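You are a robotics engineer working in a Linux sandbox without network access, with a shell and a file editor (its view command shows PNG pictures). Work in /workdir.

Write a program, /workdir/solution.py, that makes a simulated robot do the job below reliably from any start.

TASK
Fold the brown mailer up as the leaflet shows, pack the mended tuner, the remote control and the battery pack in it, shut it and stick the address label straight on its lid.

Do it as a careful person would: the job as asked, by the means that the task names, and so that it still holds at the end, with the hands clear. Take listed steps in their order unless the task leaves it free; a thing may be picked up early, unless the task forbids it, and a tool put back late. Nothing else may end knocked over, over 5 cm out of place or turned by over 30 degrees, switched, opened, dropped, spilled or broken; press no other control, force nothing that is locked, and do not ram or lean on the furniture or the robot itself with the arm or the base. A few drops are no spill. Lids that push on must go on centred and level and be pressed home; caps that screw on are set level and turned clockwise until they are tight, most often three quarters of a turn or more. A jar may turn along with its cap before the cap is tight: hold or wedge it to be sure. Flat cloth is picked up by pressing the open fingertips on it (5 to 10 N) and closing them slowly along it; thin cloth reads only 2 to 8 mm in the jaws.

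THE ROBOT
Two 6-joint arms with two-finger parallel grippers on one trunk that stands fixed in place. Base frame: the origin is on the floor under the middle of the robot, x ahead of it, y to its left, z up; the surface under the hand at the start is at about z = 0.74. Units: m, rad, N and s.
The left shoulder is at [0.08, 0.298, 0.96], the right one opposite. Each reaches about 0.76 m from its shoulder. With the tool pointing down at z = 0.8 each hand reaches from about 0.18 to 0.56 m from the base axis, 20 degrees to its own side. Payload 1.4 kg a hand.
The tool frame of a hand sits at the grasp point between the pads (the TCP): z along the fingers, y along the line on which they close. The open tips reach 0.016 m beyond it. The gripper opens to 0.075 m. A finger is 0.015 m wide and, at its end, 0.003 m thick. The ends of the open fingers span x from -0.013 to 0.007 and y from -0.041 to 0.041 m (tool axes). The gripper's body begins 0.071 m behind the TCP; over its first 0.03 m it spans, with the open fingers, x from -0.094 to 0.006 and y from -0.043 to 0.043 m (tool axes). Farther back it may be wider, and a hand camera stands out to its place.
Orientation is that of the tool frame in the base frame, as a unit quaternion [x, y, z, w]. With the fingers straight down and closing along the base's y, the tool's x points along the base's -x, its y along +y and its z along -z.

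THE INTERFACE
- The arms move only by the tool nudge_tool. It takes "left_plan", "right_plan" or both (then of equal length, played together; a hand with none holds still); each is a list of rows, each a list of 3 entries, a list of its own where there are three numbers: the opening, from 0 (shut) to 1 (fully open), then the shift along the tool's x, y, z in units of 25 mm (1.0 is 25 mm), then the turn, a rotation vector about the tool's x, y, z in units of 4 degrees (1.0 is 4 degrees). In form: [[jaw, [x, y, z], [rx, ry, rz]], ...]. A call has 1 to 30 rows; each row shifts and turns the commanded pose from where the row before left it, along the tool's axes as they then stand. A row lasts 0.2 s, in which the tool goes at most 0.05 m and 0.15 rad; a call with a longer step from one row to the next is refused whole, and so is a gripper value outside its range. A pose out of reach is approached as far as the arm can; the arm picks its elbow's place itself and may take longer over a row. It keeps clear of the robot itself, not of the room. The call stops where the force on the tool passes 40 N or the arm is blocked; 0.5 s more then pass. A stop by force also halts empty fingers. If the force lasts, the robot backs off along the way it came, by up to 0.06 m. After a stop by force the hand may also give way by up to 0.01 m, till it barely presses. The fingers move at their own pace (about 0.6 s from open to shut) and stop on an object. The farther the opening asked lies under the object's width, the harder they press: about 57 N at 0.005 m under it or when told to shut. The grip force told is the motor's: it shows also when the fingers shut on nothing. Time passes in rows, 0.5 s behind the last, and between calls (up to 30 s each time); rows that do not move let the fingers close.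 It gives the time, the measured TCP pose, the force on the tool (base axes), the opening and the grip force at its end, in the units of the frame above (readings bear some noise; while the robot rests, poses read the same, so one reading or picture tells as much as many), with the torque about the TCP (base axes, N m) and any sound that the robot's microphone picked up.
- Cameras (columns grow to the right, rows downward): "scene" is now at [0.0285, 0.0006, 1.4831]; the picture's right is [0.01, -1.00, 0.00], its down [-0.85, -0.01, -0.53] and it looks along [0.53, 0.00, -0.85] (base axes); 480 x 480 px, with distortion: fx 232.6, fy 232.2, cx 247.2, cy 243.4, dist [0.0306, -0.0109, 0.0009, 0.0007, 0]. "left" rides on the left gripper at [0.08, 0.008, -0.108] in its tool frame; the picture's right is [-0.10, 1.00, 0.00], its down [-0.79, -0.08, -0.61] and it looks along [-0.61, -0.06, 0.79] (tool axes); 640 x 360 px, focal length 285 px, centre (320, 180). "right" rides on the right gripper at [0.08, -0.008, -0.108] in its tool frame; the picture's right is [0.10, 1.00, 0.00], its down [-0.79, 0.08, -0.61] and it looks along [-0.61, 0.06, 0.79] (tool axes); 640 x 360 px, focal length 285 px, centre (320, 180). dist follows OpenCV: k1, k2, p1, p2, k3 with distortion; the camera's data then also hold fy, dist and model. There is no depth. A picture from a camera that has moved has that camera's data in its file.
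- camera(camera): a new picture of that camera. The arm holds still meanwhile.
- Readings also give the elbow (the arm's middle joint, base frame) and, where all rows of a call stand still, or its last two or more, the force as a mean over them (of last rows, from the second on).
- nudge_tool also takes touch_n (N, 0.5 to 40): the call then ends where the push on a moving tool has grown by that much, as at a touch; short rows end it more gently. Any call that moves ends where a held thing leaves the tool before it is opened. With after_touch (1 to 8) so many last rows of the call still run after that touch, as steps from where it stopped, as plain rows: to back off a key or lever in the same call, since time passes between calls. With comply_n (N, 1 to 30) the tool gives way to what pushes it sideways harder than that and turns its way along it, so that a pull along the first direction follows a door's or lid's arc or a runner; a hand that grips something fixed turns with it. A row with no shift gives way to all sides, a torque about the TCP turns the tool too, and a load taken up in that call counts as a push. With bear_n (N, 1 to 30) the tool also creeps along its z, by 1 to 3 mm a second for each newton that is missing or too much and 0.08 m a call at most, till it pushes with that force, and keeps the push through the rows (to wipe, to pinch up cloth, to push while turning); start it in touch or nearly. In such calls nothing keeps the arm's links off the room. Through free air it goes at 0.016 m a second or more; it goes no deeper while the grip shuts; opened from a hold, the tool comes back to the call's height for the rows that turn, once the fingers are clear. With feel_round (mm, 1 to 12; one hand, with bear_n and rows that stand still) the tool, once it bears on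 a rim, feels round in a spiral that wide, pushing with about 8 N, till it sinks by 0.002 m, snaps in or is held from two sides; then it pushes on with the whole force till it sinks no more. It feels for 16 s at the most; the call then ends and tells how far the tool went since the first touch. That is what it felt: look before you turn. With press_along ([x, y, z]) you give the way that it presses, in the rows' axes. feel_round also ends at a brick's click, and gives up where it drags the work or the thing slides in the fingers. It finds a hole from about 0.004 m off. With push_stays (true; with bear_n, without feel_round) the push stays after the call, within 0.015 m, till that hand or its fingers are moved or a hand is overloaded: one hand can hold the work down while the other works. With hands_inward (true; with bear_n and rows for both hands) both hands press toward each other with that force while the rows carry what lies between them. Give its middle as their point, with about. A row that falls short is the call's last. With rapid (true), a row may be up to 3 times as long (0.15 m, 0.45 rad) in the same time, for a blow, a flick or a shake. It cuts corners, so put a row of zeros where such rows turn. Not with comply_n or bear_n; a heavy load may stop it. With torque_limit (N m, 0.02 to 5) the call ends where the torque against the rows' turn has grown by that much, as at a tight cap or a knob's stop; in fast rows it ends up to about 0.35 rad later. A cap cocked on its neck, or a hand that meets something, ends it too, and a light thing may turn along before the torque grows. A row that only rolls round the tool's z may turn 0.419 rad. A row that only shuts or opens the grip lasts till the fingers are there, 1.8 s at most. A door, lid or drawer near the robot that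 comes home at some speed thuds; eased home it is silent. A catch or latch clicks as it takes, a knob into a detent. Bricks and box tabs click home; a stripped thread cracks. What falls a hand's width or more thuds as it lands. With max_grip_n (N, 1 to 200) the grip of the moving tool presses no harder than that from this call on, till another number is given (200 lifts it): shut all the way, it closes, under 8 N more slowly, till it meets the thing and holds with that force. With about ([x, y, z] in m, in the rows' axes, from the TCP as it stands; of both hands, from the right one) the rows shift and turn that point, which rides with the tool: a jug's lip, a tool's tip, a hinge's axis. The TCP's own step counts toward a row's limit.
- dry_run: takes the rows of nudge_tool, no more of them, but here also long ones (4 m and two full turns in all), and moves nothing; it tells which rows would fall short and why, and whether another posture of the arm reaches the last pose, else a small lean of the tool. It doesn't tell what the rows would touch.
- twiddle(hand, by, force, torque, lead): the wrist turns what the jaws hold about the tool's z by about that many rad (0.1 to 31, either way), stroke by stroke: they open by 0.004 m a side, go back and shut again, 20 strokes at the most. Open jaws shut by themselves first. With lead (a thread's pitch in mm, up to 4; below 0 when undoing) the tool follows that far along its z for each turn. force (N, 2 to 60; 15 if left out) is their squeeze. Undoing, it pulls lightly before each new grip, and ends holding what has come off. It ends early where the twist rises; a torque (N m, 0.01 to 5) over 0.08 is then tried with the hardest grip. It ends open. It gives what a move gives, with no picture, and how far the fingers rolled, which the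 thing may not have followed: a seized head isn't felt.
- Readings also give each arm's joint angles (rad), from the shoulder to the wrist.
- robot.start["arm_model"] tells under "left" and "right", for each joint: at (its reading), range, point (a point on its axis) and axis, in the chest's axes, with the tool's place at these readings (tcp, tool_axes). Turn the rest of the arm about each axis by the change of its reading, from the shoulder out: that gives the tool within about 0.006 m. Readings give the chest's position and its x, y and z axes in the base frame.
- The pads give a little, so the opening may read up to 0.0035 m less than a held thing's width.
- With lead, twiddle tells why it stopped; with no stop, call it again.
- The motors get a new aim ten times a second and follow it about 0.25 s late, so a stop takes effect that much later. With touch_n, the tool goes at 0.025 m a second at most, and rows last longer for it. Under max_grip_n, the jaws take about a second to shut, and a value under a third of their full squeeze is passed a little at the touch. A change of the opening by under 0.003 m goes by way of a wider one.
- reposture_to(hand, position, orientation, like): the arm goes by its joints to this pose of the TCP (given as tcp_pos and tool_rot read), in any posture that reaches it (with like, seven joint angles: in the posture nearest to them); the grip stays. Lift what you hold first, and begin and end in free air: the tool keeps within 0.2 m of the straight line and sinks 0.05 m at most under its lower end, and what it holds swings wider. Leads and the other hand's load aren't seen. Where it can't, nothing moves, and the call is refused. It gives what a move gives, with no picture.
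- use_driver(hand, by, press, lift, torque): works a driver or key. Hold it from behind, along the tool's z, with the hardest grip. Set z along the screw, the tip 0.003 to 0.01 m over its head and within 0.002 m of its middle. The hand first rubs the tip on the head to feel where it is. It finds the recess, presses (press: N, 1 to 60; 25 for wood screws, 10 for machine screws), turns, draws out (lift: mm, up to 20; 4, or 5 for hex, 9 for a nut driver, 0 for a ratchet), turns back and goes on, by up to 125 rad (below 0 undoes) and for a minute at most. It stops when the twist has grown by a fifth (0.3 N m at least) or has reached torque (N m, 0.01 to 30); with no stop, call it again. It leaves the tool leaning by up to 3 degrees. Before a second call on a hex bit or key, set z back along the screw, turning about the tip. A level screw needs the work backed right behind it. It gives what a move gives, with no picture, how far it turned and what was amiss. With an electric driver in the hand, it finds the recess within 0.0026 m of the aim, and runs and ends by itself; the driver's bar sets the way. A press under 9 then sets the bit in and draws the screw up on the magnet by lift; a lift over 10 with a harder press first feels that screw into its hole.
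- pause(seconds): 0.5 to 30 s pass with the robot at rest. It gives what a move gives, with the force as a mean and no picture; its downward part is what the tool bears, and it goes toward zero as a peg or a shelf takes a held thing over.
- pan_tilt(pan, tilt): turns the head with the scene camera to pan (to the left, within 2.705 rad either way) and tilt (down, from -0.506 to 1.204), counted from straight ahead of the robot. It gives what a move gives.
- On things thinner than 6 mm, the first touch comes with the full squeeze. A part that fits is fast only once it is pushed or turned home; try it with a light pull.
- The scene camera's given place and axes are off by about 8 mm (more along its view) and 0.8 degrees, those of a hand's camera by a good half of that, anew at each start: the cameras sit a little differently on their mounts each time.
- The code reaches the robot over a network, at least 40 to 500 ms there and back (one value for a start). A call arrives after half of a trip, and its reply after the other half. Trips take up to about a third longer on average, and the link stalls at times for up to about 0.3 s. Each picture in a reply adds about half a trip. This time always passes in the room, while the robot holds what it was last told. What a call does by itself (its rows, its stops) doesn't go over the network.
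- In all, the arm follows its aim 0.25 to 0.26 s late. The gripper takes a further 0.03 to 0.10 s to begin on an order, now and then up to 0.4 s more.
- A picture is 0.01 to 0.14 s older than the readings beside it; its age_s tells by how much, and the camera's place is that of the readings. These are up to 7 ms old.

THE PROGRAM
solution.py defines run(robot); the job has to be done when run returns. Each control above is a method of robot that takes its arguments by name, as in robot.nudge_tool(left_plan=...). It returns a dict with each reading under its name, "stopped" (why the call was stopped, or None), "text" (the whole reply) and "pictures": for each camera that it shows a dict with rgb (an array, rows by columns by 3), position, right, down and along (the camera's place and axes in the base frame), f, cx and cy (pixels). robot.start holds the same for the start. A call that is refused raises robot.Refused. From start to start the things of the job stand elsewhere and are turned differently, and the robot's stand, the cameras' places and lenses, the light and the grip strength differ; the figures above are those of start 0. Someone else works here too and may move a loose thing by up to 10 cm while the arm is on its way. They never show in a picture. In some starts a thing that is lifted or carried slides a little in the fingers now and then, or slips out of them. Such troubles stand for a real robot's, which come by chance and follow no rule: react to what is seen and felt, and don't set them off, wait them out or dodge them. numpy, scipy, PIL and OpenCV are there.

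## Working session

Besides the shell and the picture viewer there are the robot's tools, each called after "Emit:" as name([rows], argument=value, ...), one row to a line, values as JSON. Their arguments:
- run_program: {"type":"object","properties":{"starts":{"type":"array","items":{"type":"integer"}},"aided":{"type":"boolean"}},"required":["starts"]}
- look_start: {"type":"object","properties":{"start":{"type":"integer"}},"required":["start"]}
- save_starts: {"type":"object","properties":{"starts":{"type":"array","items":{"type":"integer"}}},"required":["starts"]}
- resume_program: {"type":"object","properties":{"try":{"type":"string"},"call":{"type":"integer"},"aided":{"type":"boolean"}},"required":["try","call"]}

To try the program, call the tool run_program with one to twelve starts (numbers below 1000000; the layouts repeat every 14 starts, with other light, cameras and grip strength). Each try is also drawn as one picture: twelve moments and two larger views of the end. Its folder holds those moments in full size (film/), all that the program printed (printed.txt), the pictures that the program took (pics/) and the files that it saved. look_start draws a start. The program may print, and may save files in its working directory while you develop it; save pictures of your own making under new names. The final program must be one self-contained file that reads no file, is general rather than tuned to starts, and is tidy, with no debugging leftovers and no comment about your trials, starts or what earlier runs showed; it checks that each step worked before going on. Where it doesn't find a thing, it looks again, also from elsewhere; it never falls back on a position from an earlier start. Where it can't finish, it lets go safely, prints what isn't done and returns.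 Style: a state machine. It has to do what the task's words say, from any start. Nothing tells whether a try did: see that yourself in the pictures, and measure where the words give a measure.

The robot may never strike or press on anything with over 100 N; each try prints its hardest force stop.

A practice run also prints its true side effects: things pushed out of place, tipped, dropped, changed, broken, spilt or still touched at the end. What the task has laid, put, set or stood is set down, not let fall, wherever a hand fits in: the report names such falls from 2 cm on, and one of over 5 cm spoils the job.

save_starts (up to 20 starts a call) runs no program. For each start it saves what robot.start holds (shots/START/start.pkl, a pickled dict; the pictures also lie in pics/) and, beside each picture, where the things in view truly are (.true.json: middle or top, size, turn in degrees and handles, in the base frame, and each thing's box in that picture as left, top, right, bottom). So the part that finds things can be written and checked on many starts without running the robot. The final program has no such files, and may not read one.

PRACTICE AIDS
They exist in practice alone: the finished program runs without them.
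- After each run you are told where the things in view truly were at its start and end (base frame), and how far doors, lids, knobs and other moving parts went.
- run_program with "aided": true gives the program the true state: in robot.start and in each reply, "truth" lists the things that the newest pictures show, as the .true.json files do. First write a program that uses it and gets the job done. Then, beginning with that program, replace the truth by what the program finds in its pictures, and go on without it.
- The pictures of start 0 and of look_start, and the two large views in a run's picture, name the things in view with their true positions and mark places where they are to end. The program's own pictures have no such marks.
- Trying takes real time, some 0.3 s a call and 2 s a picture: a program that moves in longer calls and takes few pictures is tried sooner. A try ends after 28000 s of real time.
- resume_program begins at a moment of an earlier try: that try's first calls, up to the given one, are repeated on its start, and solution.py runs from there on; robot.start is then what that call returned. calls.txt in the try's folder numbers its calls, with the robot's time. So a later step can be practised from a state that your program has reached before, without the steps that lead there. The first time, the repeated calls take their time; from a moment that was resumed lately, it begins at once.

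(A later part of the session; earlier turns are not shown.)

Emit:
run_program(starts=[164,166,167,168,169,170,171,172,175,176,177,188], aided=false)

```text
start 164: the program ran to its end; ended at 1293 s after 800 calls; force stops 0; side effects: none; picture: runs/131_start164/film.png
truly, at the start (base frame, m): brown mailer middle [0.368, 0.023, 0.741], turned -72.0 degrees; mended tuner middle [0.51, 0.296, 0.749], turned -34.0 degrees; brown mailer inside top [0.372, 0.024, 0.743], turned -72.0 degrees; remote control middle [0.313, 0.327, 0.748], turned 59.0 degrees; battery pack middle [0.631, 0.276, 0.748], turned -116.0 degrees; address label middle [0.297, -0.359, 0.815], turned -102.0 degrees; brown mailer right front ear middle [0.314, -0.13, 0.741], turned to -0.0 degrees (shut 90.0, open 0.0); brown mailer right outer wall middle [0.412, -0.11, 0.741], turned to -0.0 degrees (shut 90.0, open 0.0); brown mailer front wall middle [0.273, -0.008, 0.741], turned to 0.0 degrees (shut 90.0, open 0.0); brown mailer right wall top middle [0.424, -0.148, 0.741], turned to 0.0 degrees (shut 90.0, open 0.0); brown mailer right inner wall middle [0.436, -0.185, 0.741], turned to 0.0 degrees (shut 90.0, open 0.0); brown mailer right back ear middle [0.503, -0.069, 0.741], turned to 0.0 degrees (shut 90.0, open 0.0); brown mailer back wall middle [0.464, 0.054, 0.741], turned to -0.0 degrees (shut 90.0, open 0.0); folded grey t-shirt middle [0.408, 0.561, 0.769], turned -89.0 degrees; brown mailer left front ear middle [0.234, 0.115, 0.741], turned to -0.0 degrees (shut 90.0, open 0.0); label feeder middle [0.329, -0.366, 0.777], turned -102.0 degrees
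truly, at the end (base frame, m): address label middle [0.451, -0.083, 0.814], turned -73.0 degrees; label feeder middle [0.329, -0.366, 0.777], turned -102.0 degrees; folded grey t-shirt middle [0.408, 0.561, 0.769], turned -89.0 degrees; folded grey t-shirt middle [0.425, 0.566, 0.749], turned -91.0 degrees; brown mailer right front ear middle [0.441, -0.166, 0.779], turned to 89.5 degrees (shut 90.0, open 0.0); brown mailer right wall top middle [0.477, -0.155, 0.815], turned to 86.7 degrees (shut 90.0, open 0.0); green t-shirt middle [0.578, -0.406, 0.763], its own corners (two of the hem, then the upper outer ends) [[0.646, -0.346, 0.746], [0.562, -0.427, 0.742], [0.535, -0.241, 0.741], [0.7, -0.314, 0.742]], the middle of its top edge [0.594, -0.27, 0.748], 21% lying open; brown mailer right outer wall middle [0.478, -0.158, 0.778], turned to 89.6 degrees (shut 90.0, open 0.0); brown mailer right inner wall middle [0.476, -0.151, 0.779], turned to 92.7 degrees (shut 90.0, open 0.0); brown mailer right lid wing middle [0.474, -0.141, 0.785], turned to 103.0 degrees (shut 90.0, open 0.0); brown mailer front wall middle [0.383, -0.079, 0.778], turned to 84.5 degrees (shut 90.0, open 0.0); brown mailer tuck flap middle [0.389, -0.077, 0.777], turned to 88.3 degrees (shut 90.0, open 0.0)
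truly, parts that move: brown mailer right front ear turns from 90 (shut) to 0 (open) degrees: -0 at the start, -0 to 172 on the way, 89.5 at the end; brown mailer right outer wall turns from 90 (shut) to 0 (open) degrees: -0 at the start, -0.1 to 90.4 on the way, 89.6 at the end; brown mailer front wall turns from 90 (shut) to 0 (open) degrees: 0 at the start, -0.9 to 92.1 on the way, 84.5 at the end; brown mailer right wall top turns from 90 (shut) to 0 (open) degrees: 0 at the start, -0.3 to 92.2 on the way, 86.7 at the end; brown mailer right inner wall turns from 90 (shut) to 0 (open) degrees: 0 at the start, -0.4 to 109.7 on the way, 92.7 at the end; brown mailer right back ear turns from 90 (shut) to 0 (open) degrees: 0 at the start, -5.5 to 171.2 on the way, 89.6 at the end; brown mailer back wall turns from 90 (shut) to 0 (open) degrees: -0 at the start, -0 to 91.1 on the way, 90.9 at the end; brown mailer left front ear turns from 90 (shut) to 0 (open) degrees: -0 at the start, -0 to 172 on the way, 89.6 at the end
pack: the mended tuner slipped from the fingers
lay_label: the label is not in the fingers
The mailer is folded, packed, shut and labelled.

start 166: the program ran to its end; ended at 966 s after 686 calls; force stops 0; side effects: none; picture: runs/131_start166/film.png
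truly, at the start (base frame, m): brown mailer middle [0.362, -0.005, 0.741], turned -93.0 degrees; mended tuner middle [0.496, 0.295, 0.749], turned -1.0 degrees; brown mailer inside top [0.366, -0.006, 0.743], turned -93.0 degrees; remote control middle [0.332, 0.303, 0.748], turned -89.0 degrees; battery pack middle [0.663, 0.245, 0.748], turned -66.0 degrees; address label middle [0.358, -0.433, 0.815], turned -68.0 degrees; folded grey t-shirt middle [0.458, 0.511, 0.769], turned -89.0 degrees; brown mailer right front ear middle [0.256, -0.129, 0.741], turned to -0.0 degrees (shut 90.0, open 0.0); folded grey t-shirt middle [0.475, 0.516, 0.749], turned -91.0 degrees; brown mailer front wall middle [0.262, 0.0, 0.741], turned to 0.0 degrees (shut 90.0, open 0.0); white button middle [0.387, 0.739, 0.755], turned -90.0 degrees; brown mailer right outer wall middle [0.354, -0.145, 0.741], turned to 0.0 degrees (shut 90.0, open 0.0); brown mailer right wall top middle [0.352, -0.185, 0.741], turned to 0.0 degrees (shut 90.0, open 0.0); brown mailer right inner wall middle [0.35, -0.224, 0.741], turned to 0.0 degrees (shut 90.0, open 0.0); black button middle [0.387, 0.781, 0.755], turned -90.0 degrees; black socket collar middle [0.44, 0.755, 0.753], turned -90.0 degrees
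truly, at the end (base frame, m): address label middle [0.454, -0.082, 0.814], turned -75.0 degrees; label feeder middle [0.388, -0.421, 0.777], turned -68.0 degrees; folded grey t-shirt middle [0.458, 0.511, 0.769], turned -89.0 degrees; folded grey t-shirt middle [0.475, 0.516, 0.749], turned -91.0 degrees; brown mailer right front ear middle [0.44, -0.164, 0.779], turned to 89.7 degrees (shut 90.0, open 0.0); brown mailer right wall top middle [0.477, -0.154, 0.815], turned to 87.5 degrees (shut 90.0, open 0.0); brown mailer right outer wall middle [0.478, -0.157, 0.778], turned to 89.6 degrees (shut 90.0, open 0.0); brown mailer right inner wall middle [0.476, -0.15, 0.779], turned to 91.9 degrees (shut 90.0, open 0.0); brown mailer right lid wing middle [0.475, -0.139, 0.785], turned to 102.9 degrees (shut 90.0, open 0.0); brown mailer front wall middle [0.385, -0.075, 0.778], turned to 84.3 degrees (shut 90.0, open 0.0); brown mailer tuck flap middle [0.392, -0.074, 0.777], turned to 87.9 degrees (shut 90.0, open 0.0); green t-shirt middle [0.628, -0.456, 0.763], its own corners (two of the hem, then the upper outer ends) [[0.696, -0.396, 0.746], [0.612, -0.477, 0.742], [0.585, -0.291, 0.741], [0.75, -0.364, 0.742]], the middle of its top edge [0.644, -0.32, 0.748], 21% lying open; brown mailer lid middle [0.451, -0.057, 0.812], turned to 91.6 degrees (shut 90.0, open 0.0)
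truly, parts that move: brown mailer right front ear turns from 90 (shut) to 0 (open) degrees: -0 at the start, -0 to 172 on the way, 89.7 at the end; brown mailer front wall turns from 90 (shut) to 0 (open) degrees: 0 at the start, 0 to 92.1 on the way, 84.3 at the end; brown mailer right outer wall turns from 90 (shut) to 0 (open) degrees: 0 at the start, 0 to 90.4 on the way, 89.6 at the end; brown mailer right wall top turns from 90 (shut) to 0 (open) degrees: 0 at the start, 0 to 91.5 on the way, 87.5 at the end; brown mailer right inner wall turns from 90 (shut) to 0 (open) degrees: 0 at the start, -0.1 to 109.6 on the way, 91.9 at the end; brown mailer left inner wall turns from 90 (shut) to 0 (open) degrees: 0 at the start, -0.9 to 113.3 on the way, 91 at the end; brown mailer left wall top turns from 90 (shut) to 0 (open) degrees: 0 at the start, -0.6 to 90.8 on the way, 88.3 at the end; brown mailer left front ear turns from 90 (shut) to 0 (open) degrees: -0 at the start, -0 to 172 on the way, 89.7 at the end
The mailer is folded, packed, shut and labelled.

start 167: the program ran to its end; ended at 1156 s after 702 calls; force stops 0; side effects: none; picture: runs/131_start167/film.png
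truly, at the start (base frame, m): brown mailer middle [0.338, 0.011, 0.741], turned -94.0 degrees; mended tuner middle [0.51, 0.327, 0.749], turned 35.0 degrees; brown mailer inside top [0.342, 0.011, 0.743], turned -94.0 degrees; remote control middle [0.3, 0.352, 0.748], turned -86.0 degrees; battery pack middle [0.236, 0.275, 0.748], turned -97.0 degrees; address label middle [0.253, -0.364, 0.815], turned -113.0 degrees; label feeder middle [0.283, -0.377, 0.777], turned -113.0 degrees; brown mailer left inner wall middle [0.354, 0.229, 0.742], turned to 0.0 degrees (shut 90.0, open 0.0); brown mailer left wall top middle [0.351, 0.19, 0.742], turned to 0.0 degrees (shut 90.0, open 0.0); brown mailer left outer wall middle [0.348, 0.151, 0.741], turned to 0.0 degrees (shut 90.0, open 0.0); brown mailer left front ear middle [0.249, 0.147, 0.741], turned to 0.0 degrees (shut 90.0, open 0.0); brown mailer right inner wall middle [0.322, -0.208, 0.742], turned to 0.0 degrees (shut 90.0, open 0.0); brown mailer left back ear middle [0.446, 0.132, 0.741], turned to 0.0 degrees (shut 90.0, open 0.0); brown mailer right wall top middle [0.325, -0.168, 0.742], turned to 0.0 degrees (shut 90.0, open 0.0); green t-shirt middle [0.578, -0.406, 0.763], its own corners (two of the hem, then the upper outer ends) [[0.646, -0.346, 0.746], [0.562, -0.427, 0.742], [0.535, -0.241, 0.741], [0.7, -0.314, 0.742]], the middle of its top edge [0.594, -0.27, 0.748], 21% lying open; brown mailer front wall middle [0.238, 0.018, 0.741], turned to 0.0 degrees (shut 90.0, open 0.0)
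truly, at the end (base frame, m): address label middle [0.469, -0.079, 0.814], turned -71.0 degrees; label feeder middle [0.283, -0.377, 0.777], turned -113.0 degrees; folded grey t-shirt middle [0.408, 0.561, 0.769], turned -89.0 degrees; folded grey t-shirt middle [0.425, 0.566, 0.749], turned -91.0 degrees; brown mailer right front ear middle [0.46, -0.162, 0.779], turned to 89.6 degrees (shut 90.0, open 0.0); green t-shirt middle [0.578, -0.406, 0.763], its own corners (two of the hem, then the upper outer ends) [[0.646, -0.346, 0.746], [0.562, -0.427, 0.742], [0.535, -0.241, 0.741], [0.7, -0.314, 0.742]], the middle of its top edge [0.594, -0.27, 0.748], 21% lying open; brown mailer right wall top middle [0.496, -0.149, 0.815], turned to 86.7 degrees (shut 90.0, open 0.0); brown mailer right outer wall middle [0.498, -0.152, 0.778], turned to 89.6 degrees (shut 90.0, open 0.0); brown mailer right inner wall middle [0.495, -0.145, 0.779], turned to 92.7 degrees (shut 90.0, open 0.0); brown mailer right lid wing middle [0.493, -0.135, 0.785], turned to 103.0 degrees (shut 90.0, open 0.0); brown mailer front wall middle [0.398, -0.079, 0.778], turned to 84.3 degrees (shut 90.0, open 0.0); brown mailer tuck flap middle [0.404, -0.077, 0.777], turned to 88.1 degrees (shut 90.0, open 0.0)
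truly, parts that move: brown mailer left inner wall turns from 90 (shut) to 0 (open) degrees: 0 at the start, 0 to 118.6 on the way, 90.7 at the end; brown mailer left wall top turns from 90 (shut) to 0 (open) degrees: 0 at the start, 0 to 91.1 on the way, 88.6 at the end; brown mailer left outer wall turns from 90 (shut) to 0 (open) degrees: 0 at the start, 0 to 90.4 on the way, 89.6 at the end; brown mailer left front ear turns from 90 (shut) to 0 (open) degrees: 0 at the start, 0 to 172 on the way, 89.7 at the end; brown mailer right inner wall turns from 90 (shut) to 0 (open) degrees: 0 at the start, -0.4 to 111.6 on the way, 92.7 at the end; brown mailer left back ear turns from 90 (shut) to 0 (open) degrees: 0 at the start, -4.2 to 169.2 on the way, 89.6 at the end; brown mailer right wall top turns from 90 (shut) to 0 (open) degrees: 0 at the start, -0.2 to 90.6 on the way, 86.7 at the end; brown mailer front wall turns from 90 (shut) to 0 (open) degrees: 0 at the start, 0 to 92.1 on the way, 84.3 at the end
The mailer is folded, packed, shut and labelled.

start 168: the program ran to its end; ended at 1437 s after 777 calls; force stops 0; side effects: none; picture: runs/131_start168/film.png
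truly, at the start (base frame, m): brown mailer middle [0.385, 0.107, 0.741], turned -63.0 degrees; mended tuner middle [0.776, 0.331, 0.749], turned -32.0 degrees; brown mailer inside top [0.389, 0.109, 0.743], turned -63.0 degrees; remote control middle [0.377, 0.381, 0.748], turned -113.0 degrees; battery pack middle [0.595, 0.393, 0.748], turned 91.0 degrees; address label middle [0.394, -0.341, 0.815], turned -92.0 degrees; brown mailer left outer wall middle [0.322, 0.232, 0.741], turned to 0.0 degrees (shut 90.0, open 0.0); brown mailer left wall top middle [0.304, 0.268, 0.741], turned to 0.0 degrees (shut 90.0, open 0.0); brown mailer left inner wall middle [0.286, 0.303, 0.741], turned to 0.0 degrees (shut 90.0, open 0.0); brown mailer front wall middle [0.296, 0.062, 0.741], turned to 0.0 degrees (shut 90.0, open 0.0); brown mailer left front ear middle [0.239, 0.177, 0.741], turned to -0.0 degrees (shut 90.0, open 0.0); brown mailer right front ear middle [0.355, -0.052, 0.741], turned to -0.0 degrees (shut 90.0, open 0.0); brown mailer left back ear middle [0.416, 0.267, 0.741], turned to 0.0 degrees (shut 90.0, open 0.0); brown mailer back wall middle [0.475, 0.153, 0.741], turned to -0.0 degrees (shut 90.0, open 0.0); brown mailer right outer wall middle [0.449, -0.018, 0.741], turned to -0.0 degrees (shut 90.0, open 0.0); brown mailer left lid wing middle [0.51, 0.304, 0.741], turned to 0.0 degrees (shut 90.0, open 0.0)
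truly, at the end (base frame, m): address label middle [0.452, -0.082, 0.814], turned -72.0 degrees; label feeder middle [0.427, -0.342, 0.777], turned -92.0 degrees; folded grey t-shirt middle [0.458, 0.611, 0.769], turned -89.0 degrees; folded grey t-shirt middle [0.475, 0.616, 0.749], turned -91.0 degrees; brown mailer right front ear middle [0.445, -0.166, 0.779], turned to 89.8 degrees (shut 90.0, open 0.0); brown mailer right wall top middle [0.482, -0.154, 0.815], turned to 86.3 degrees (shut 90.0, open 0.0); brown mailer right outer wall middle [0.483, -0.158, 0.778], turned to 89.6 degrees (shut 90.0, open 0.0); brown mailer right inner wall middle [0.481, -0.151, 0.779], turned to 93.1 degrees (shut 90.0, open 0.0); brown mailer right lid wing middle [0.478, -0.14, 0.785], turned to 103.0 degrees (shut 90.0, open 0.0); brown mailer front wall middle [0.386, -0.08, 0.778], turned to 84.3 degrees (shut 90.0, open 0.0); brown mailer tuck flap middle [0.392, -0.079, 0.777], turned to 88.4 degrees (shut 90.0, open 0.0); green t-shirt middle [0.628, -0.356, 0.763], its own corners (two of the hem, then the upper outer ends) [[0.696, -0.296, 0.746], [0.612, -0.377, 0.742], [0.585, -0.191, 0.741], [0.75, -0.264, 0.741]], the middle of its top edge [0.644, -0.22, 0.748], 21% lying open; brown mailer lid middle [0.451, -0.059, 0.812], turned to 91.1 degrees (shut 90.0, open 0.0)
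truly, parts that move: brown mailer left outer wall turns from 90 (shut) to 0 (open) degrees: 0 at the start, -0.1 to 90.4 on the way, 89.6 at the end; brown mailer left wall top turns from 90 (shut) to 0 (open) degrees: 0 at the start, 0 to 91.2 on the way, 87.9 at the end; brown mailer left inner wall turns from 90 (shut) to 0 (open) degrees: 0 at the start, -3.7 to 124.4 on the way, 91.3 at the end; brown mailer front wall turns from 90 (shut) to 0 (open) degrees: 0 at the start, 0 to 92.1 on the way, 84.3 at the end; brown mailer left front ear turns from 90 (shut) to 0 (open) degrees: -0 at the start, -0 to 172 on the way, 89.8 at the end; brown mailer right front ear turns from 90 (shut) to 0 (open) degrees: -0 at the start, -0 to 172 on the way, 89.8 at the end; brown mailer left back ear turns from 90 (shut) to 0 (open) degrees: 0 at the start, -5.2 to 171 on the way, 89.6 at the end; brown mailer back wall turns from 90 (shut) to 0 (open) degrees: -0 at the start, -0 to 94.3 on the way, 91 at the end
pack: the mended tuner slipped from the fingers
The mailer is folded, packed, shut and labelled.

start 169: the program ran to its end; ended at 1010 s after 718 calls; force stops 1, the hardest at 40 N; side effects: none; picture: runs/131_start169/film.png
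truly, at the start (base frame, m): brown mailer middle [0.36, 0.023, 0.741], turned -110.0 degrees; mended tuner middle [0.29, 0.265, 0.749], turned -13.0 degrees; brown mailer inside top [0.364, 0.022, 0.743], turned -110.0 degrees; remote control middle [0.441, 0.327, 0.748], turned -100.0 degrees; battery pack middle [0.659, 0.235, 0.748], turned 19.0 degrees; address label middle [0.321, -0.304, 0.815], turned -121.0 degrees; brown mailer left front ear middle [0.312, 0.179, 0.741], turned to -0.0 degrees (shut 90.0, open 0.0); brown mailer left wall top middle [0.423, 0.192, 0.741], turned to 0.0 degrees (shut 90.0, open 0.0); brown mailer left inner wall middle [0.437, 0.229, 0.741], turned to 0.0 degrees (shut 90.0, open 0.0); brown mailer left outer wall middle [0.409, 0.154, 0.741], turned to -0.0 degrees (shut 90.0, open 0.0); brown mailer right outer wall middle [0.312, -0.108, 0.741], turned to 0.0 degrees (shut 90.0, open 0.0); brown mailer right front ear middle [0.222, -0.063, 0.741], turned to -0.0 degrees (shut 90.0, open 0.0); brown mailer right wall top middle [0.298, -0.145, 0.741], turned to 0.0 degrees (shut 90.0, open 0.0); brown mailer right inner wall middle [0.284, -0.182, 0.741], turned to 0.0 degrees (shut 90.0, open 0.0); brown mailer front wall middle [0.267, 0.058, 0.741], turned to 0.0 degrees (shut 90.0, open 0.0); brown mailer right back ear middle [0.408, -0.132, 0.741], turned to 0.0 degrees (shut 90.0, open 0.0)
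truly, at the end (base frame, m): address label middle [0.443, -0.08, 0.814], turned -76.0 degrees; label feeder middle [0.35, -0.321, 0.777], turned -120.0 degrees; folded grey t-shirt middle [0.458, 0.561, 0.769], turned -89.0 degrees; folded grey t-shirt middle [0.475, 0.566, 0.749], turned -91.0 degrees; brown mailer right front ear middle [0.44, -0.165, 0.779], turned to 89.8 degrees (shut 90.0, open 0.0); brown mailer right wall top middle [0.476, -0.153, 0.815], turned to 87.5 degrees (shut 90.0, open 0.0); brown mailer right outer wall middle [0.478, -0.157, 0.778], turned to 89.6 degrees (shut 90.0, open 0.0); brown mailer right inner wall middle [0.475, -0.15, 0.779], turned to 91.9 degrees (shut 90.0, open 0.0); brown mailer right lid wing middle [0.473, -0.139, 0.785], turned to 102.9 degrees (shut 90.0, open 0.0); brown mailer front wall middle [0.381, -0.079, 0.778], turned to 84.3 degrees (shut 90.0, open 0.0); brown mailer tuck flap middle [0.387, -0.077, 0.777], turned to 88.2 degrees (shut 90.0, open 0.0); green t-shirt middle [0.628, -0.406, 0.763], its own corners (two of the hem, then the upper outer ends) [[0.696, -0.346, 0.746], [0.612, -0.427, 0.742], [0.585, -0.241, 0.741], [0.75, -0.314, 0.742]], the middle of its top edge [0.644, -0.27, 0.748], 21% lying open; brown mailer lid middle [0.446, -0.058, 0.812], turned to 91.3 degrees (shut 90.0, open 0.0)
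truly, parts that move: brown mailer left front ear turns from 90 (shut) to 0 (open) degrees: -0 at the start, -0 to 172 on the way, 89.7 at the end; brown mailer left wall top turns from 90 (shut) to 0 (open) degrees: 0 at the start, 0 to 98.9 on the way, 88.4 at the end; brown mailer left inner wall turns from 90 (shut) to 0 (open) degrees: 0 at the start, -0.1 to 111.1 on the way, 91 at the end; brown mailer left outer wall turns from 90 (shut) to 0 (open) degrees: -0 at the start, -0.1 to 90.4 on the way, 89.6 at the end; brown mailer right outer wall turns from 90 (shut) to 0 (open) degrees: 0 at the start, 0 to 90.4 on the way, 89.6 at the end; brown mailer right front ear turns from 90 (shut) to 0 (open) degrees: -0 at the start, -0 to 172 on the way, 89.8 at the end; brown mailer right wall top turns from 90 (shut) to 0 (open) degrees: 0 at the start, -0.5 to 91.6 on the way, 87.5 at the end; brown mailer right inner wall turns from 90 (shut) to 0 (open) degrees: 0 at the start, -0.7 to 111 on the way, 91.9 at the end
The mailer is folded, packed, shut and labelled.

start 170: the program ran to its end; ended at 1134 s after 706 calls; force stops 1, the hardest at 40 N; side effects: none; picture: runs/131_start170/film.png
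truly, at the start (base frame, m): brown mailer middle [0.424, -0.03, 0.741], turned -92.0 degrees; mended tuner middle [0.594, 0.285, 0.749], turned -173.0 degrees; brown mailer inside top [0.428, -0.03, 0.743], turned -92.0 degrees; remote control middle [0.351, 0.251, 0.748], turned -22.0 degrees; battery pack middle [0.74, 0.183, 0.748], turned 116.0 degrees; address label middle [0.368, -0.364, 0.815], turned -98.0 degrees; brown mailer right front ear middle [0.321, -0.156, 0.741], turned to -0.0 degrees (shut 90.0, open 0.0); brown mailer front wall middle [0.324, -0.027, 0.741], turned to 0.0 degrees (shut 90.0, open 0.0); brown mailer left inner wall middle [0.431, 0.189, 0.741], turned to 0.0 degrees (shut 90.0, open 0.0); brown mailer left front ear middle [0.329, 0.102, 0.741], turned to -0.0 degrees (shut 90.0, open 0.0); brown mailer left wall top middle [0.43, 0.15, 0.741], turned to 0.0 degrees (shut 90.0, open 0.0); brown mailer right outer wall middle [0.42, -0.17, 0.741], turned to -0.0 degrees (shut 90.0, open 0.0); brown mailer left outer wall middle [0.429, 0.11, 0.741], turned to 0.0 degrees (shut 90.0, open 0.0); brown mailer right wall top middle [0.419, -0.21, 0.741], turned to 0.0 degrees (shut 90.0, open 0.0); brown mailer right inner wall middle [0.418, -0.249, 0.741], turned to 0.0 degrees (shut 90.0, open 0.0); brown mailer right back ear middle [0.52, -0.162, 0.741], turned to 0.0 degrees (shut 90.0, open 0.0)
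truly, at the end (base frame, m): address label middle [0.458, -0.074, 0.814], turned -73.0 degrees; label feeder middle [0.401, -0.368, 0.777], turned -98.0 degrees; folded grey t-shirt middle [0.509, 0.511, 0.769], turned -89.0 degrees; folded grey t-shirt middle [0.526, 0.516, 0.749], turned -91.0 degrees; brown mailer right front ear middle [0.445, -0.162, 0.779], turned to 89.8 degrees (shut 90.0, open 0.0); brown mailer right wall top middle [0.482, -0.15, 0.815], turned to 87.0 degrees (shut 90.0, open 0.0); brown mailer right outer wall middle [0.483, -0.154, 0.778], turned to 89.6 degrees (shut 90.0, open 0.0); brown mailer right inner wall middle [0.481, -0.147, 0.779], turned to 92.4 degrees (shut 90.0, open 0.0); brown mailer right lid wing middle [0.479, -0.136, 0.785], turned to 103.0 degrees (shut 90.0, open 0.0); brown mailer front wall middle [0.388, -0.074, 0.778], turned to 84.3 degrees (shut 90.0, open 0.0); brown mailer tuck flap middle [0.394, -0.072, 0.777], turned to 87.8 degrees (shut 90.0, open 0.0)
truly, parts that move: brown mailer right front ear turns from 90 (shut) to 0 (open) degrees: -0 at the start, -0 to 172 on the way, 89.8 at the end; brown mailer front wall turns from 90 (shut) to 0 (open) degrees: 0 at the start, 0 to 92.1 on the way, 84.3 at the end; brown mailer left inner wall turns from 90 (shut) to 0 (open) degrees: 0 at the start, -0.1 to 112.5 on the way, 91.1 at the end; brown mailer left front ear turns from 90 (shut) to 0 (open) degrees: -0 at the start, -0 to 172 on the way, 89.7 at the end; brown mailer left wall top turns from 90 (shut) to 0 (open) degrees: 0 at the start, 0 to 90.8 on the way, 88.2 at the end; brown mailer right outer wall turns from 90 (shut) to 0 (open) degrees: -0 at the start, -0 to 90.5 on the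 way, 89.6 at the end; brown mailer left outer wall turns from 90 (shut) to 0 (open) degrees: 0 at the start, 0 to 90.3 on the way, 89.6 at the end; brown mailer right wall top turns from 90 (shut) to 0 (open) degrees: 0 at the start, -0.1 to 91.3 on the way, 87 at the end
pack: the remote control slipped from the fingers
The mailer is folded, packed, shut and labelled.

start 171: the program ran to its end; ended at 1243 s after 736 calls; force stops 0; side effects: none; picture: runs/131_start171/film.png
truly, at the start (base frame, m): brown mailer middle [0.349, -0.102, 0.742], turned -105.0 degrees; mended tuner middle [0.548, 0.152, 0.749], turned 28.0 degrees; brown mailer inside top [0.353, -0.103, 0.743], turned -105.0 degrees; remote control middle [0.367, 0.258, 0.748], turned -90.0 degrees; battery pack middle [0.278, 0.143, 0.748], turned 127.0 degrees; address label middle [0.328, -0.455, 0.815], turned -108.0 degrees; brown mailer right outer wall middle [0.314, -0.237, 0.742], turned to -0.0 degrees (shut 90.0, open 0.0); brown mailer left front ear middle [0.286, 0.048, 0.742], turned to 0.0 degrees (shut 90.0, open 0.0); brown mailer right wall top middle [0.304, -0.276, 0.742], turned to 0.0 degrees (shut 90.0, open 0.0); brown mailer right back ear middle [0.412, -0.252, 0.742], turned to -0.0 degrees (shut 90.0, open 0.0); brown mailer left inner wall middle [0.405, 0.11, 0.742], turned to -0.0 degrees (shut 90.0, open 0.0); brown mailer left wall top middle [0.395, 0.072, 0.742], turned to -0.0 degrees (shut 90.0, open 0.0); brown mailer left outer wall middle [0.385, 0.033, 0.742], turned to 0.0 degrees (shut 90.0, open 0.0); brown mailer right inner wall middle [0.294, -0.314, 0.742], turned to 0.0 degrees (shut 90.0, open 0.0); brown mailer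 right front ear middle [0.221, -0.201, 0.742], turned to -0.0 degrees (shut 90.0, open 0.0); brown mailer back wall middle [0.447, -0.128, 0.742], turned to 0.0 degrees (shut 90.0, open 0.0)
truly, at the end (base frame, m): address label middle [0.453, -0.08, 0.814], turned -75.0 degrees; label feeder middle [0.36, -0.465, 0.777], turned -108.0 degrees; folded grey t-shirt middle [0.409, 0.461, 0.769], turned -89.0 degrees; folded grey t-shirt middle [0.426, 0.466, 0.749], turned -91.0 degrees; white button middle [0.337, 0.689, 0.755], turned -90.0 degrees; brown mailer right front ear middle [0.441, -0.164, 0.779], turned to 89.8 degrees (shut 90.0, open 0.0); brown mailer right wall top middle [0.478, -0.154, 0.815], turned to 86.7 degrees (shut 90.0, open 0.0); green t-shirt middle [0.578, -0.506, 0.763], its own corners (two of the hem, then the upper outer ends) [[0.646, -0.447, 0.746], [0.562, -0.527, 0.742], [0.536, -0.34, 0.741], [0.7, -0.414, 0.741]], the middle of its top edge [0.594, -0.371, 0.748], 21% lying open; brown mailer right outer wall middle [0.479, -0.158, 0.778], turned to 89.6 degrees (shut 90.0, open 0.0); brown mailer right inner wall middle [0.477, -0.151, 0.779], turned to 92.7 degrees (shut 90.0, open 0.0); black button middle [0.337, 0.731, 0.755], turned -90.0 degrees; brown mailer right lid wing middle [0.475, -0.14, 0.785], turned to 103.0 degrees (shut 90.0, open 0.0); range knob middle [0.445, 0.7, 0.76], turned -90.0 degrees; brown mailer front wall middle [0.386, -0.076, 0.778], turned to 84.2 degrees (shut 90.0, open 0.0); brown mailer tuck flap middle [0.393, -0.074, 0.777], turned to 88.1 degrees (shut 90.0, open 0.0)
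truly, parts that move: brown mailer right outer wall turns from 90 (shut) to 0 (open) degrees: -0 at the start, -0.1 to 90.4 on the way, 89.6 at the end; brown mailer left front ear turns from 90 (shut) to 0 (open) degrees: 0 at the start, 0 to 172 on the way, 89.7 at the end; brown mailer right wall top turns from 90 (shut) to 0 (open) degrees: 0 at the start, -0.3 to 91.2 on the way, 86.7 at the end; brown mailer right back ear turns from 90 (shut) to 0 (open) degrees: -0 at the start, -4.8 to 169.7 on the way, 89.6 at the end; brown mailer left inner wall turns from 90 (shut) to 0 (open) degrees: -0 at the start, -0.1 to 114.3 on the way, 92.2 at the end; brown mailer left wall top turns from 90 (shut) to 0 (open) degrees: -0 at the start, -0 to 89.7 on the way, 87.2 at the end; brown mailer left outer wall turns from 90 (shut) to 0 (open) degrees: 0 at the start, -0.1 to 90.4 on the way, 89.6 at the end; brown mailer right inner wall turns from 90 (shut) to 0 (open) degrees: 0 at the start, -0.5 to 112.1 on the way, 92.7 at the end
make_room: the battery pack slipped from the fingers
The mailer is folded, packed, shut and labelled.

start 172: the program ran to its end; ended at 1379 s after 705 calls; force stops 0; side effects: none; picture: runs/131_start172/film.png
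truly, at the start (base frame, m): brown mailer middle [0.383, -0.06, 0.741], turned -77.0 degrees; mended tuner middle [0.509, 0.192, 0.749], turned -37.0 degrees; brown mailer inside top [0.387, -0.059, 0.743], turned -77.0 degrees; remote control middle [0.311, 0.248, 0.748], turned -95.0 degrees; battery pack middle [0.654, 0.279, 0.748], turned 46.0 degrees; address label middle [0.33, -0.402, 0.815], turned -108.0 degrees; folded grey t-shirt middle [0.409, 0.511, 0.769], turned -89.0 degrees; brown mailer front wall middle [0.286, -0.083, 0.741], turned to 0.0 degrees (shut 90.0, open 0.0); folded grey t-shirt middle [0.426, 0.516, 0.749], turned -91.0 degrees; brown mailer right front ear middle [0.316, -0.208, 0.741], turned to -0.0 degrees (shut 90.0, open 0.0); brown mailer right outer wall middle [0.415, -0.197, 0.741], turned to -0.0 degrees (shut 90.0, open 0.0); brown mailer right wall top middle [0.424, -0.235, 0.741], turned to 0.0 degrees (shut 90.0, open 0.0); brown mailer left front ear middle [0.257, 0.043, 0.741], turned to -0.0 degrees (shut 90.0, open 0.0); brown mailer right inner wall middle [0.433, -0.274, 0.741], turned to 0.0 degrees (shut 90.0, open 0.0); brown mailer back wall middle [0.481, -0.037, 0.741], turned to 0.0 degrees (shut 90.0, open 0.0); brown mailer right back ear middle [0.509, -0.163, 0.741], turned to 0.0 degrees (shut 90.0, open 0.0)
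truly, at the end (base frame, m): address label middle [0.463, -0.085, 0.814], turned -69.0 degrees; label feeder middle [0.361, -0.412, 0.777], turned -108.0 degrees; folded grey t-shirt middle [0.409, 0.511, 0.769], turned -89.0 degrees; folded grey t-shirt middle [0.426, 0.516, 0.749], turned -91.0 degrees; brown mailer right front ear middle [0.457, -0.168, 0.779], turned to 89.8 degrees (shut 90.0, open 0.0); green t-shirt middle [0.578, -0.456, 0.763], its own corners (two of the hem, then the upper outer ends) [[0.646, -0.397, 0.746], [0.562, -0.477, 0.742], [0.535, -0.291, 0.741], [0.7, -0.364, 0.741]], the middle of its top edge [0.594, -0.321, 0.748], 21% lying open; brown mailer right wall top middle [0.494, -0.153, 0.815], turned to 87.0 degrees (shut 90.0, open 0.0); brown mailer right outer wall middle [0.495, -0.157, 0.778], turned to 89.6 degrees (shut 90.0, open 0.0); brown mailer right inner wall middle [0.492, -0.15, 0.779], turned to 92.4 degrees (shut 90.0, open 0.0); brown mailer right lid wing middle [0.49, -0.14, 0.785], turned to 102.9 degrees (shut 90.0, open 0.0); brown mailer front wall middle [0.394, -0.085, 0.778], turned to 84.3 degrees (shut 90.0, open 0.0); brown mailer tuck flap middle [0.4, -0.083, 0.777], turned to 87.8 degrees (shut 90.0, open 0.0)
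truly, parts that move: brown mailer front wall turns from 90 (shut) to 0 (open) degrees: 0 at the start, 0 to 92.1 on the way, 84.3 at the end; brown mailer right front ear turns from 90 (shut) to 0 (open) degrees: -0 at the start, -0 to 172 on the way, 89.8 at the end; brown mailer right outer wall turns from 90 (shut) to 0 (open) degrees: -0 at the start, -0 to 90.4 on the way, 89.6 at the end; brown mailer right wall top turns from 90 (shut) to 0 (open) degrees: 0 at the start, -0.4 to 90.9 on the way, 87 at the end; brown mailer left front ear turns from 90 (shut) to 0 (open) degrees: -0 at the start, -0 to 172 on the way, 89.7 at the end; brown mailer right inner wall turns from 90 (shut) to 0 (open) degrees: 0 at the start, -0.6 to 111.8 on the way, 92.4 at the end; brown mailer back wall turns from 90 (shut) to 0 (open) degrees: 0 at the start, 0 to 92.1 on the way, 90.5 at the end; brown mailer right back ear turns from 90 (shut) to 0 (open) degrees: 0 at the start, -4.5 to 169.4 on the way, 89.6 at the end
The mailer is folded, packed, shut and labelled.

start 175: the program ran to its end; ended at 1168 s after 750 calls; force stops 0; side effects: none; picture: runs/131_start175/film.png
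truly, at the start (base frame, m): brown mailer middle [0.339, -0.079, 0.741], turned -87.0 degrees; mended tuner middle [0.462, 0.175, 0.749], turned 24.0 degrees; brown mailer inside top [0.343, -0.079, 0.743], turned -87.0 degrees; remote control middle [0.224, 0.223, 0.748], turned -91.0 degrees; battery pack middle [0.563, 0.225, 0.748], turned -43.0 degrees; address label middle [0.284, -0.462, 0.815], turned -100.0 degrees; brown mailer right outer wall middle [0.345, -0.219, 0.741], turned to -0.0 degrees (shut 90.0, open 0.0); brown mailer right wall top middle [0.347, -0.259, 0.741], turned to 0.0 degrees (shut 90.0, open 0.0); brown mailer right back ear middle [0.443, -0.203, 0.741], turned to 0.0 degrees (shut 90.0, open 0.0); brown mailer right front ear middle [0.245, -0.212, 0.741], turned to -0.0 degrees (shut 90.0, open 0.0); brown mailer right inner wall middle [0.348, -0.298, 0.741], turned to 0.0 degrees (shut 90.0, open 0.0); brown mailer left inner wall middle [0.329, 0.14, 0.741], turned to 0.0 degrees (shut 90.0, open 0.0); brown mailer left wall top middle [0.33, 0.101, 0.741], turned to 0.0 degrees (shut 90.0, open 0.0); brown mailer left outer wall middle [0.332, 0.061, 0.741], turned to 0.0 degrees (shut 90.0, open 0.0); brown mailer back wall middle [0.439, -0.075, 0.741], turned to 0.0 degrees (shut 90.0, open 0.0); brown mailer front wall middle [0.238, -0.084, 0.741], turned to 0.0 degrees (shut 90.0, open 0.0)
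truly, at the end (base frame, m): address label middle [0.451, -0.083, 0.814], turned -74.0 degrees; label feeder middle [0.317, -0.468, 0.777], turned -100.0 degrees; folded grey t-shirt middle [0.377, 0.467, 0.769], turned -87.0 degrees; folded grey t-shirt middle [0.373, 0.474, 0.749], turned -90.0 degrees; green t-shirt middle [0.528, -0.506, 0.763], its own corners (two of the hem, then the upper outer ends) [[0.596, -0.447, 0.746], [0.512, -0.527, 0.742], [0.485, -0.341, 0.741], [0.65, -0.414, 0.742]], the middle of its top edge [0.544, -0.371, 0.748], 21% lying open; white button middle [0.287, 0.689, 0.755], turned -90.0 degrees; brown mailer right front ear middle [0.441, -0.165, 0.779], turned to 89.8 degrees (shut 90.0, open 0.0); black socket collar middle [0.34, 0.705, 0.753], turned -90.0 degrees; brown mailer right wall top middle [0.478, -0.154, 0.815], turned to 87.4 degrees (shut 90.0, open 0.0); range knob middle [0.395, 0.7, 0.76], turned -90.0 degrees; brown mailer right outer wall middle [0.479, -0.157, 0.778], turned to 89.6 degrees (shut 90.0, open 0.0); brown mailer right inner wall middle [0.477, -0.15, 0.779], turned to 92.0 degrees (shut 90.0, open 0.0); brown mailer right lid wing middle [0.475, -0.14, 0.785], turned to 103.0 degrees (shut 90.0, open 0.0); red socket collar middle [0.34, 0.751, 0.753], turned -90.0 degrees; display block middle [0.457, 0.71, 0.755], turned -90.0 degrees; brown mailer front wall middle [0.383, -0.078, 0.778], turned to 84.3 degrees (shut 90.0, open 0.0)
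truly, parts that move: brown mailer right outer wall turns from 90 (shut) to 0 (open) degrees: -0 at the start, -0.1 to 90.4 on the way, 89.6 at the end; brown mailer right wall top turns from 90 (shut) to 0 (open) degrees: 0 at the start, -0.2 to 91.2 on the way, 87.4 at the end; brown mailer right back ear turns from 90 (shut) to 0 (open) degrees: 0 at the start, -6.1 to 169.6 on the way, 89.6 at the end; brown mailer right front ear turns from 90 (shut) to 0 (open) degrees: -0 at the start, -0 to 172 on the way, 89.8 at the end; brown mailer right inner wall turns from 90 (shut) to 0 (open) degrees: 0 at the start, -0.3 to 112.4 on the way, 92 at the end; brown mailer left inner wall turns from 90 (shut) to 0 (open) degrees: 0 at the start, -23 to 120.9 on the way, 91.1 at the end; brown mailer left wall top turns from 90 (shut) to 0 (open) degrees: 0 at the start, -27 to 91.4 on the way, 88.2 at the end; brown mailer left outer wall turns from 90 (shut) to 0 (open) degrees: 0 at the start, 0 to 90.4 on the way, 89.6 at the end
The mailer is folded, packed, shut and labelled.

start 176: the program ran to its end; ended at 1125 s after 772 calls; force stops 0; side effects: none; picture: runs/131_start176/film.png
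truly, at the start (base frame, m): brown mailer middle [0.266, -0.03, 0.741], turned -121.0 degrees; mended tuner middle [0.439, 0.241, 0.749], turned -176.0 degrees; brown mailer inside top [0.269, -0.032, 0.743], turned -121.0 degrees; remote control middle [0.244, 0.238, 0.748], turned -72.0 degrees; battery pack middle [0.496, 0.154, 0.748], turned 26.0 degrees; address label middle [0.265, -0.473, 0.815], turned -90.0 degrees; brown mailer right lid wing middle [0.376, -0.235, 0.741], turned to 0.0 degrees (shut 90.0, open 0.0); brown mailer right back ear middle [0.285, -0.192, 0.741], turned to 0.0 degrees (shut 90.0, open 0.0); brown mailer lid middle [0.437, -0.132, 0.741], turned to -0.0 degrees (shut 90.0, open 0.0); brown mailer back wall middle [0.352, -0.082, 0.741], turned to -0.0 degrees (shut 90.0, open 0.0); brown mailer left front ear middle [0.247, 0.131, 0.741], turned to -0.0 degrees (shut 90.0, open 0.0); brown mailer left wall top middle [0.358, 0.124, 0.741], turned to 0.0 degrees (shut 90.0, open 0.0); brown mailer right outer wall middle [0.194, -0.15, 0.741], turned to -0.0 degrees (shut 90.0, open 0.0); brown mailer left inner wall middle [0.378, 0.158, 0.741], turned to 0.0 degrees (shut 90.0, open 0.0); brown mailer left outer wall middle [0.337, 0.09, 0.741], turned to -0.0 degrees (shut 90.0, open 0.0); brown mailer tuck flap middle [0.519, -0.181, 0.741], turned to -0.0 degrees (shut 90.0, open 0.0)
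truly, at the end (base frame, m): address label middle [0.466, -0.081, 0.814], turned -72.0 degrees; label feeder middle [0.298, -0.473, 0.777], turned -90.0 degrees; folded grey t-shirt middle [0.358, 0.457, 0.769], turned -88.0 degrees; folded grey t-shirt middle [0.376, 0.465, 0.749], turned -91.0 degrees; green t-shirt middle [0.528, -0.506, 0.763], its own corners (two of the hem, then the upper outer ends) [[0.596, -0.447, 0.746], [0.512, -0.527, 0.742], [0.485, -0.341, 0.741], [0.65, -0.414, 0.742]], the middle of its top edge [0.544, -0.371, 0.748], 21% lying open; brown mailer right front ear middle [0.45, -0.163, 0.779], turned to 89.5 degrees (shut 90.0, open 0.0); black socket collar middle [0.34, 0.705, 0.753], turned -90.0 degrees; range knob middle [0.395, 0.7, 0.76], turned -90.0 degrees; brown mailer right wall top middle [0.487, -0.152, 0.815], turned to 88.0 degrees (shut 90.0, open 0.0); brown mailer right outer wall middle [0.488, -0.155, 0.778], turned to 89.6 degrees (shut 90.0, open 0.0); brown mailer right inner wall middle [0.486, -0.148, 0.779], turned to 91.4 degrees (shut 90.0, open 0.0); brown mailer right lid wing middle [0.484, -0.138, 0.785], turned to 103.0 degrees (shut 90.0, open 0.0); red socket collar middle [0.34, 0.751, 0.753], turned -90.0 degrees; display block middle [0.457, 0.71, 0.755], turned -90.0 degrees; brown mailer front wall middle [0.392, -0.077, 0.778], turned to 84.4 degrees (shut 90.0, open 0.0); brown mailer tuck flap middle [0.398, -0.075, 0.777], turned to 87.7 degrees (shut 90.0, open 0.0)
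truly, parts that move: brown mailer right lid wing turns from 90 (shut) to 0 (open) degrees: 0 at the start, -10.3 to 172 on the way, 103 at the end; brown mailer right back ear turns from 90 (shut) to 0 (open) degrees: 0 at the start, -5.7 to 171.5 on the way, 89.6 at the end; brown mailer lid turns from 90 (shut) to 0 (open) degrees: -0 at the start, -29.9 to 91.8 on the way, 91.8 at the end; brown mailer back wall turns from 90 (shut) to 0 (open) degrees: -0 at the start, -0 to 93.8 on the way, 90.4 at the end; brown mailer left front ear turns from 90 (shut) to 0 (open) degrees: -0 at the start, -0 to 172 on the way, 89.6 at the end; brown mailer left wall top turns from 90 (shut) to 0 (open) degrees: 0 at the start, 0 to 99.6 on the way, 89.8 at the end; brown mailer right outer wall turns from 90 (shut) to 0 (open) degrees: -0 at the start, -0.2 to 90.4 on the way, 89.6 at the end; brown mailer left inner wall turns from 90 (shut) to 0 (open) degrees: 0 at the start, -0.2 to 106.5 on the way, 89.6 at the end
pack: the remote control slipped from the fingers
The mailer is folded, packed, shut and labelled.

start 177: the program ran to its end; ended at 1029 s after 695 calls; force stops 0; side effects: none; picture: runs/131_start177/film.png
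truly, at the start (base frame, m): brown mailer middle [0.355, 0.123, 0.741], turned -97.0 degrees; mended tuner middle [0.639, 0.32, 0.749], turned -2.0 degrees; brown mailer inside top [0.359, 0.123, 0.743], turned -97.0 degrees; remote control middle [0.324, 0.42, 0.748], turned -74.0 degrees; battery pack middle [0.601, 0.416, 0.748], turned -97.0 degrees; address label middle [0.317, -0.223, 0.815], turned -112.0 degrees; brown mailer right front ear middle [0.24, 0.008, 0.741], turned to -0.0 degrees (shut 90.0, open 0.0); brown mailer right outer wall middle [0.337, -0.016, 0.741], turned to 0.0 degrees (shut 90.0, open 0.0); brown mailer right wall top middle [0.332, -0.055, 0.741], turned to 0.0 degrees (shut 90.0, open 0.0); brown mailer right inner wall middle [0.327, -0.094, 0.741], turned to 0.0 degrees (shut 90.0, open 0.0); brown mailer front wall middle [0.255, 0.136, 0.741], turned to 0.0 degrees (shut 90.0, open 0.0); brown mailer left front ear middle [0.273, 0.264, 0.741], turned to -0.0 degrees (shut 90.0, open 0.0); brown mailer right back ear middle [0.437, -0.017, 0.741], turned to 0.0 degrees (shut 90.0, open 0.0); brown mailer left wall top middle [0.378, 0.302, 0.741], turned to 0.0 degrees (shut 90.0, open 0.0); brown mailer left outer wall middle [0.373, 0.262, 0.741], turned to -0.0 degrees (shut 90.0, open 0.0); brown mailer left inner wall middle [0.383, 0.341, 0.741], turned to 0.0 degrees (shut 90.0, open 0.0)
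truly, at the end (base frame, m): address label middle [0.456, -0.024, 0.814], turned -65.0 degrees; label feeder middle [0.347, -0.236, 0.777], turned -112.0 degrees; folded grey t-shirt middle [0.459, 0.661, 0.769], turned -89.0 degrees; folded grey t-shirt middle [0.476, 0.666, 0.749], turned -91.0 degrees; brown mailer left wall top middle [0.408, 0.087, 0.815], turned to 88.1 degrees (shut 90.0, open 0.0); brown mailer left outer wall middle [0.407, 0.09, 0.778], turned to 89.6 degrees (shut 90.0, open 0.0); brown mailer right front ear middle [0.457, -0.111, 0.779], turned to 89.7 degrees (shut 90.0, open 0.0); brown mailer right wall top middle [0.492, -0.095, 0.815], turned to 86.4 degrees (shut 90.0, open 0.0); green t-shirt middle [0.628, -0.306, 0.763], its own corners (two of the hem, then the upper outer ends) [[0.696, -0.247, 0.746], [0.612, -0.327, 0.742], [0.585, -0.141, 0.741], [0.75, -0.214, 0.742]], the middle of its top edge [0.644, -0.171, 0.748], 21% lying open
truly, parts that move: brown mailer right front ear turns from 90 (shut) to 0 (open) degrees: -0 at the start, -0 to 172 on the way, 89.7 at the end; brown mailer right outer wall turns from 90 (shut) to 0 (open) degrees: 0 at the start, -0.1 to 90.4 on the way, 89.6 at the end; brown mailer right wall top turns from 90 (shut) to 0 (open) degrees: 0 at the start, -0.2 to 91.6 on the way, 86.4 at the end; brown mailer right inner wall turns from 90 (shut) to 0 (open) degrees: 0 at the start, -0.4 to 110 on the way, 93 at the end; brown mailer front wall turns from 90 (shut) to 0 (open) degrees: 0 at the start, -1 to 92.1 on the way, 84.3 at the end; brown mailer left front ear turns from 90 (shut) to 0 (open) degrees: -0 at the start, -0 to 172 on the way, 89.7 at the end; brown mailer right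 back ear turns from 90 (shut) to 0 (open) degrees: 0 at the start, -4.9 to 170.5 on the way, 89.6 at the end; brown mailer left wall top turns from 90 (shut) to 0 (open) degrees: 0 at the start, 0 to 90.5 on the way, 88.1 at the end
The mailer is folded, packed, shut and labelled.

start 188: the program ran to its end; ended at 1108 s after 703 calls; force stops 0; side effects: none; picture: runs/131_start188/film.png
truly, at the start (base frame, m): brown mailer middle [0.298, 0.048, 0.741], turned -74.0 degrees; mended tuner middle [0.492, 0.353, 0.749], turned -19.0 degrees; brown mailer inside top [0.302, 0.049, 0.743], turned -74.0 degrees; remote control middle [0.335, 0.376, 0.748], turned -68.0 degrees; battery pack middle [0.642, 0.268, 0.748], turned 142.0 degrees; address label middle [0.338, -0.325, 0.815], turned -104.0 degrees; brown mailer front wall middle [0.201, 0.02, 0.741], turned to 0.0 degrees (shut 90.0, open 0.0); brown mailer right front ear middle [0.238, -0.104, 0.741], turned to -0.0 degrees (shut 90.0, open 0.0); brown mailer right outer wall middle [0.337, -0.087, 0.741], turned to -0.0 degrees (shut 90.0, open 0.0); brown mailer left inner wall middle [0.237, 0.258, 0.741], turned to 0.0 degrees (shut 90.0, open 0.0); brown mailer left wall top middle [0.248, 0.22, 0.741], turned to 0.0 degrees (shut 90.0, open 0.0); brown mailer right wall top middle [0.348, -0.125, 0.741], turned to 0.0 degrees (shut 90.0, open 0.0); brown mailer left back ear middle [0.357, 0.199, 0.741], turned to 0.0 degrees (shut 90.0, open 0.0); brown mailer left outer wall middle [0.259, 0.182, 0.741], turned to 0.0 degrees (shut 90.0, open 0.0); brown mailer back wall middle [0.395, 0.075, 0.741], turned to -0.0 degrees (shut 90.0, open 0.0); brown mailer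 right back ear middle [0.429, -0.049, 0.741], turned to 0.0 degrees (shut 90.0, open 0.0)
truly, at the end (base frame, m): address label middle [0.466, -0.028, 0.814], turned -69.0 degrees; label feeder middle [0.37, -0.333, 0.777], turned -104.0 degrees; folded grey t-shirt middle [0.408, 0.611, 0.769], turned -89.0 degrees; folded grey t-shirt middle [0.425, 0.616, 0.749], turned -91.0 degrees; green t-shirt middle [0.578, -0.356, 0.763], its own corners (two of the hem, then the upper outer ends) [[0.646, -0.296, 0.746], [0.562, -0.377, 0.742], [0.535, -0.191, 0.741], [0.7, -0.264, 0.742]], the middle of its top edge [0.594, -0.22, 0.748], 21% lying open; brown mailer left wall top middle [0.421, 0.085, 0.815], turned to 88.3 degrees (shut 90.0, open 0.0); brown mailer right front ear middle [0.462, -0.115, 0.779], turned to 89.6 degrees (shut 90.0, open 0.0); brown mailer left outer wall middle [0.419, 0.088, 0.778], turned to 89.6 degrees (shut 90.0, open 0.0); brown mailer right wall top middle [0.497, -0.1, 0.815], turned to 86.5 degrees (shut 90.0, open 0.0); brown mailer left lid wing middle [0.425, 0.078, 0.785], turned to 89.2 degrees (shut 90.0, open 0.0)
truly, parts that move: brown mailer front wall turns from 90 (shut) to 0 (open) degrees: 0 at the start, -1 to 91.7 on the way, 84.3 at the end; brown mailer right front ear turns from 90 (shut) to 0 (open) degrees: -0 at the start, -0 to 172 on the way, 89.6 at the end; brown mailer right outer wall turns from 90 (shut) to 0 (open) degrees: -0 at the start, -0.2 to 90.8 on the way, 89.6 at the end; brown mailer left inner wall turns from 90 (shut) to 0 (open) degrees: 0 at the start, -0.7 to 109.6 on the way, 91 at the end; brown mailer left wall top turns from 90 (shut) to 0 (open) degrees: 0 at the start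, -0.5 to 99.7 on the way, 88.3 at the end; brown mailer right wall top turns from 90 (shut) to 0 (open) degrees: 0 at the start, -34 to 90.8 on the way, 86.5 at the end; brown mailer left back ear turns from 90 (shut) to 0 (open) degrees: 0 at the start, -5 to 172 on the way, 89.6 at the end; brown mailer left outer wall turns from 90 (shut) to 0 (open) degrees: 0 at the start, -0.6 to 90.4 on the way, 89.6 at the end
The mailer is folded, packed, shut and labelled.
```

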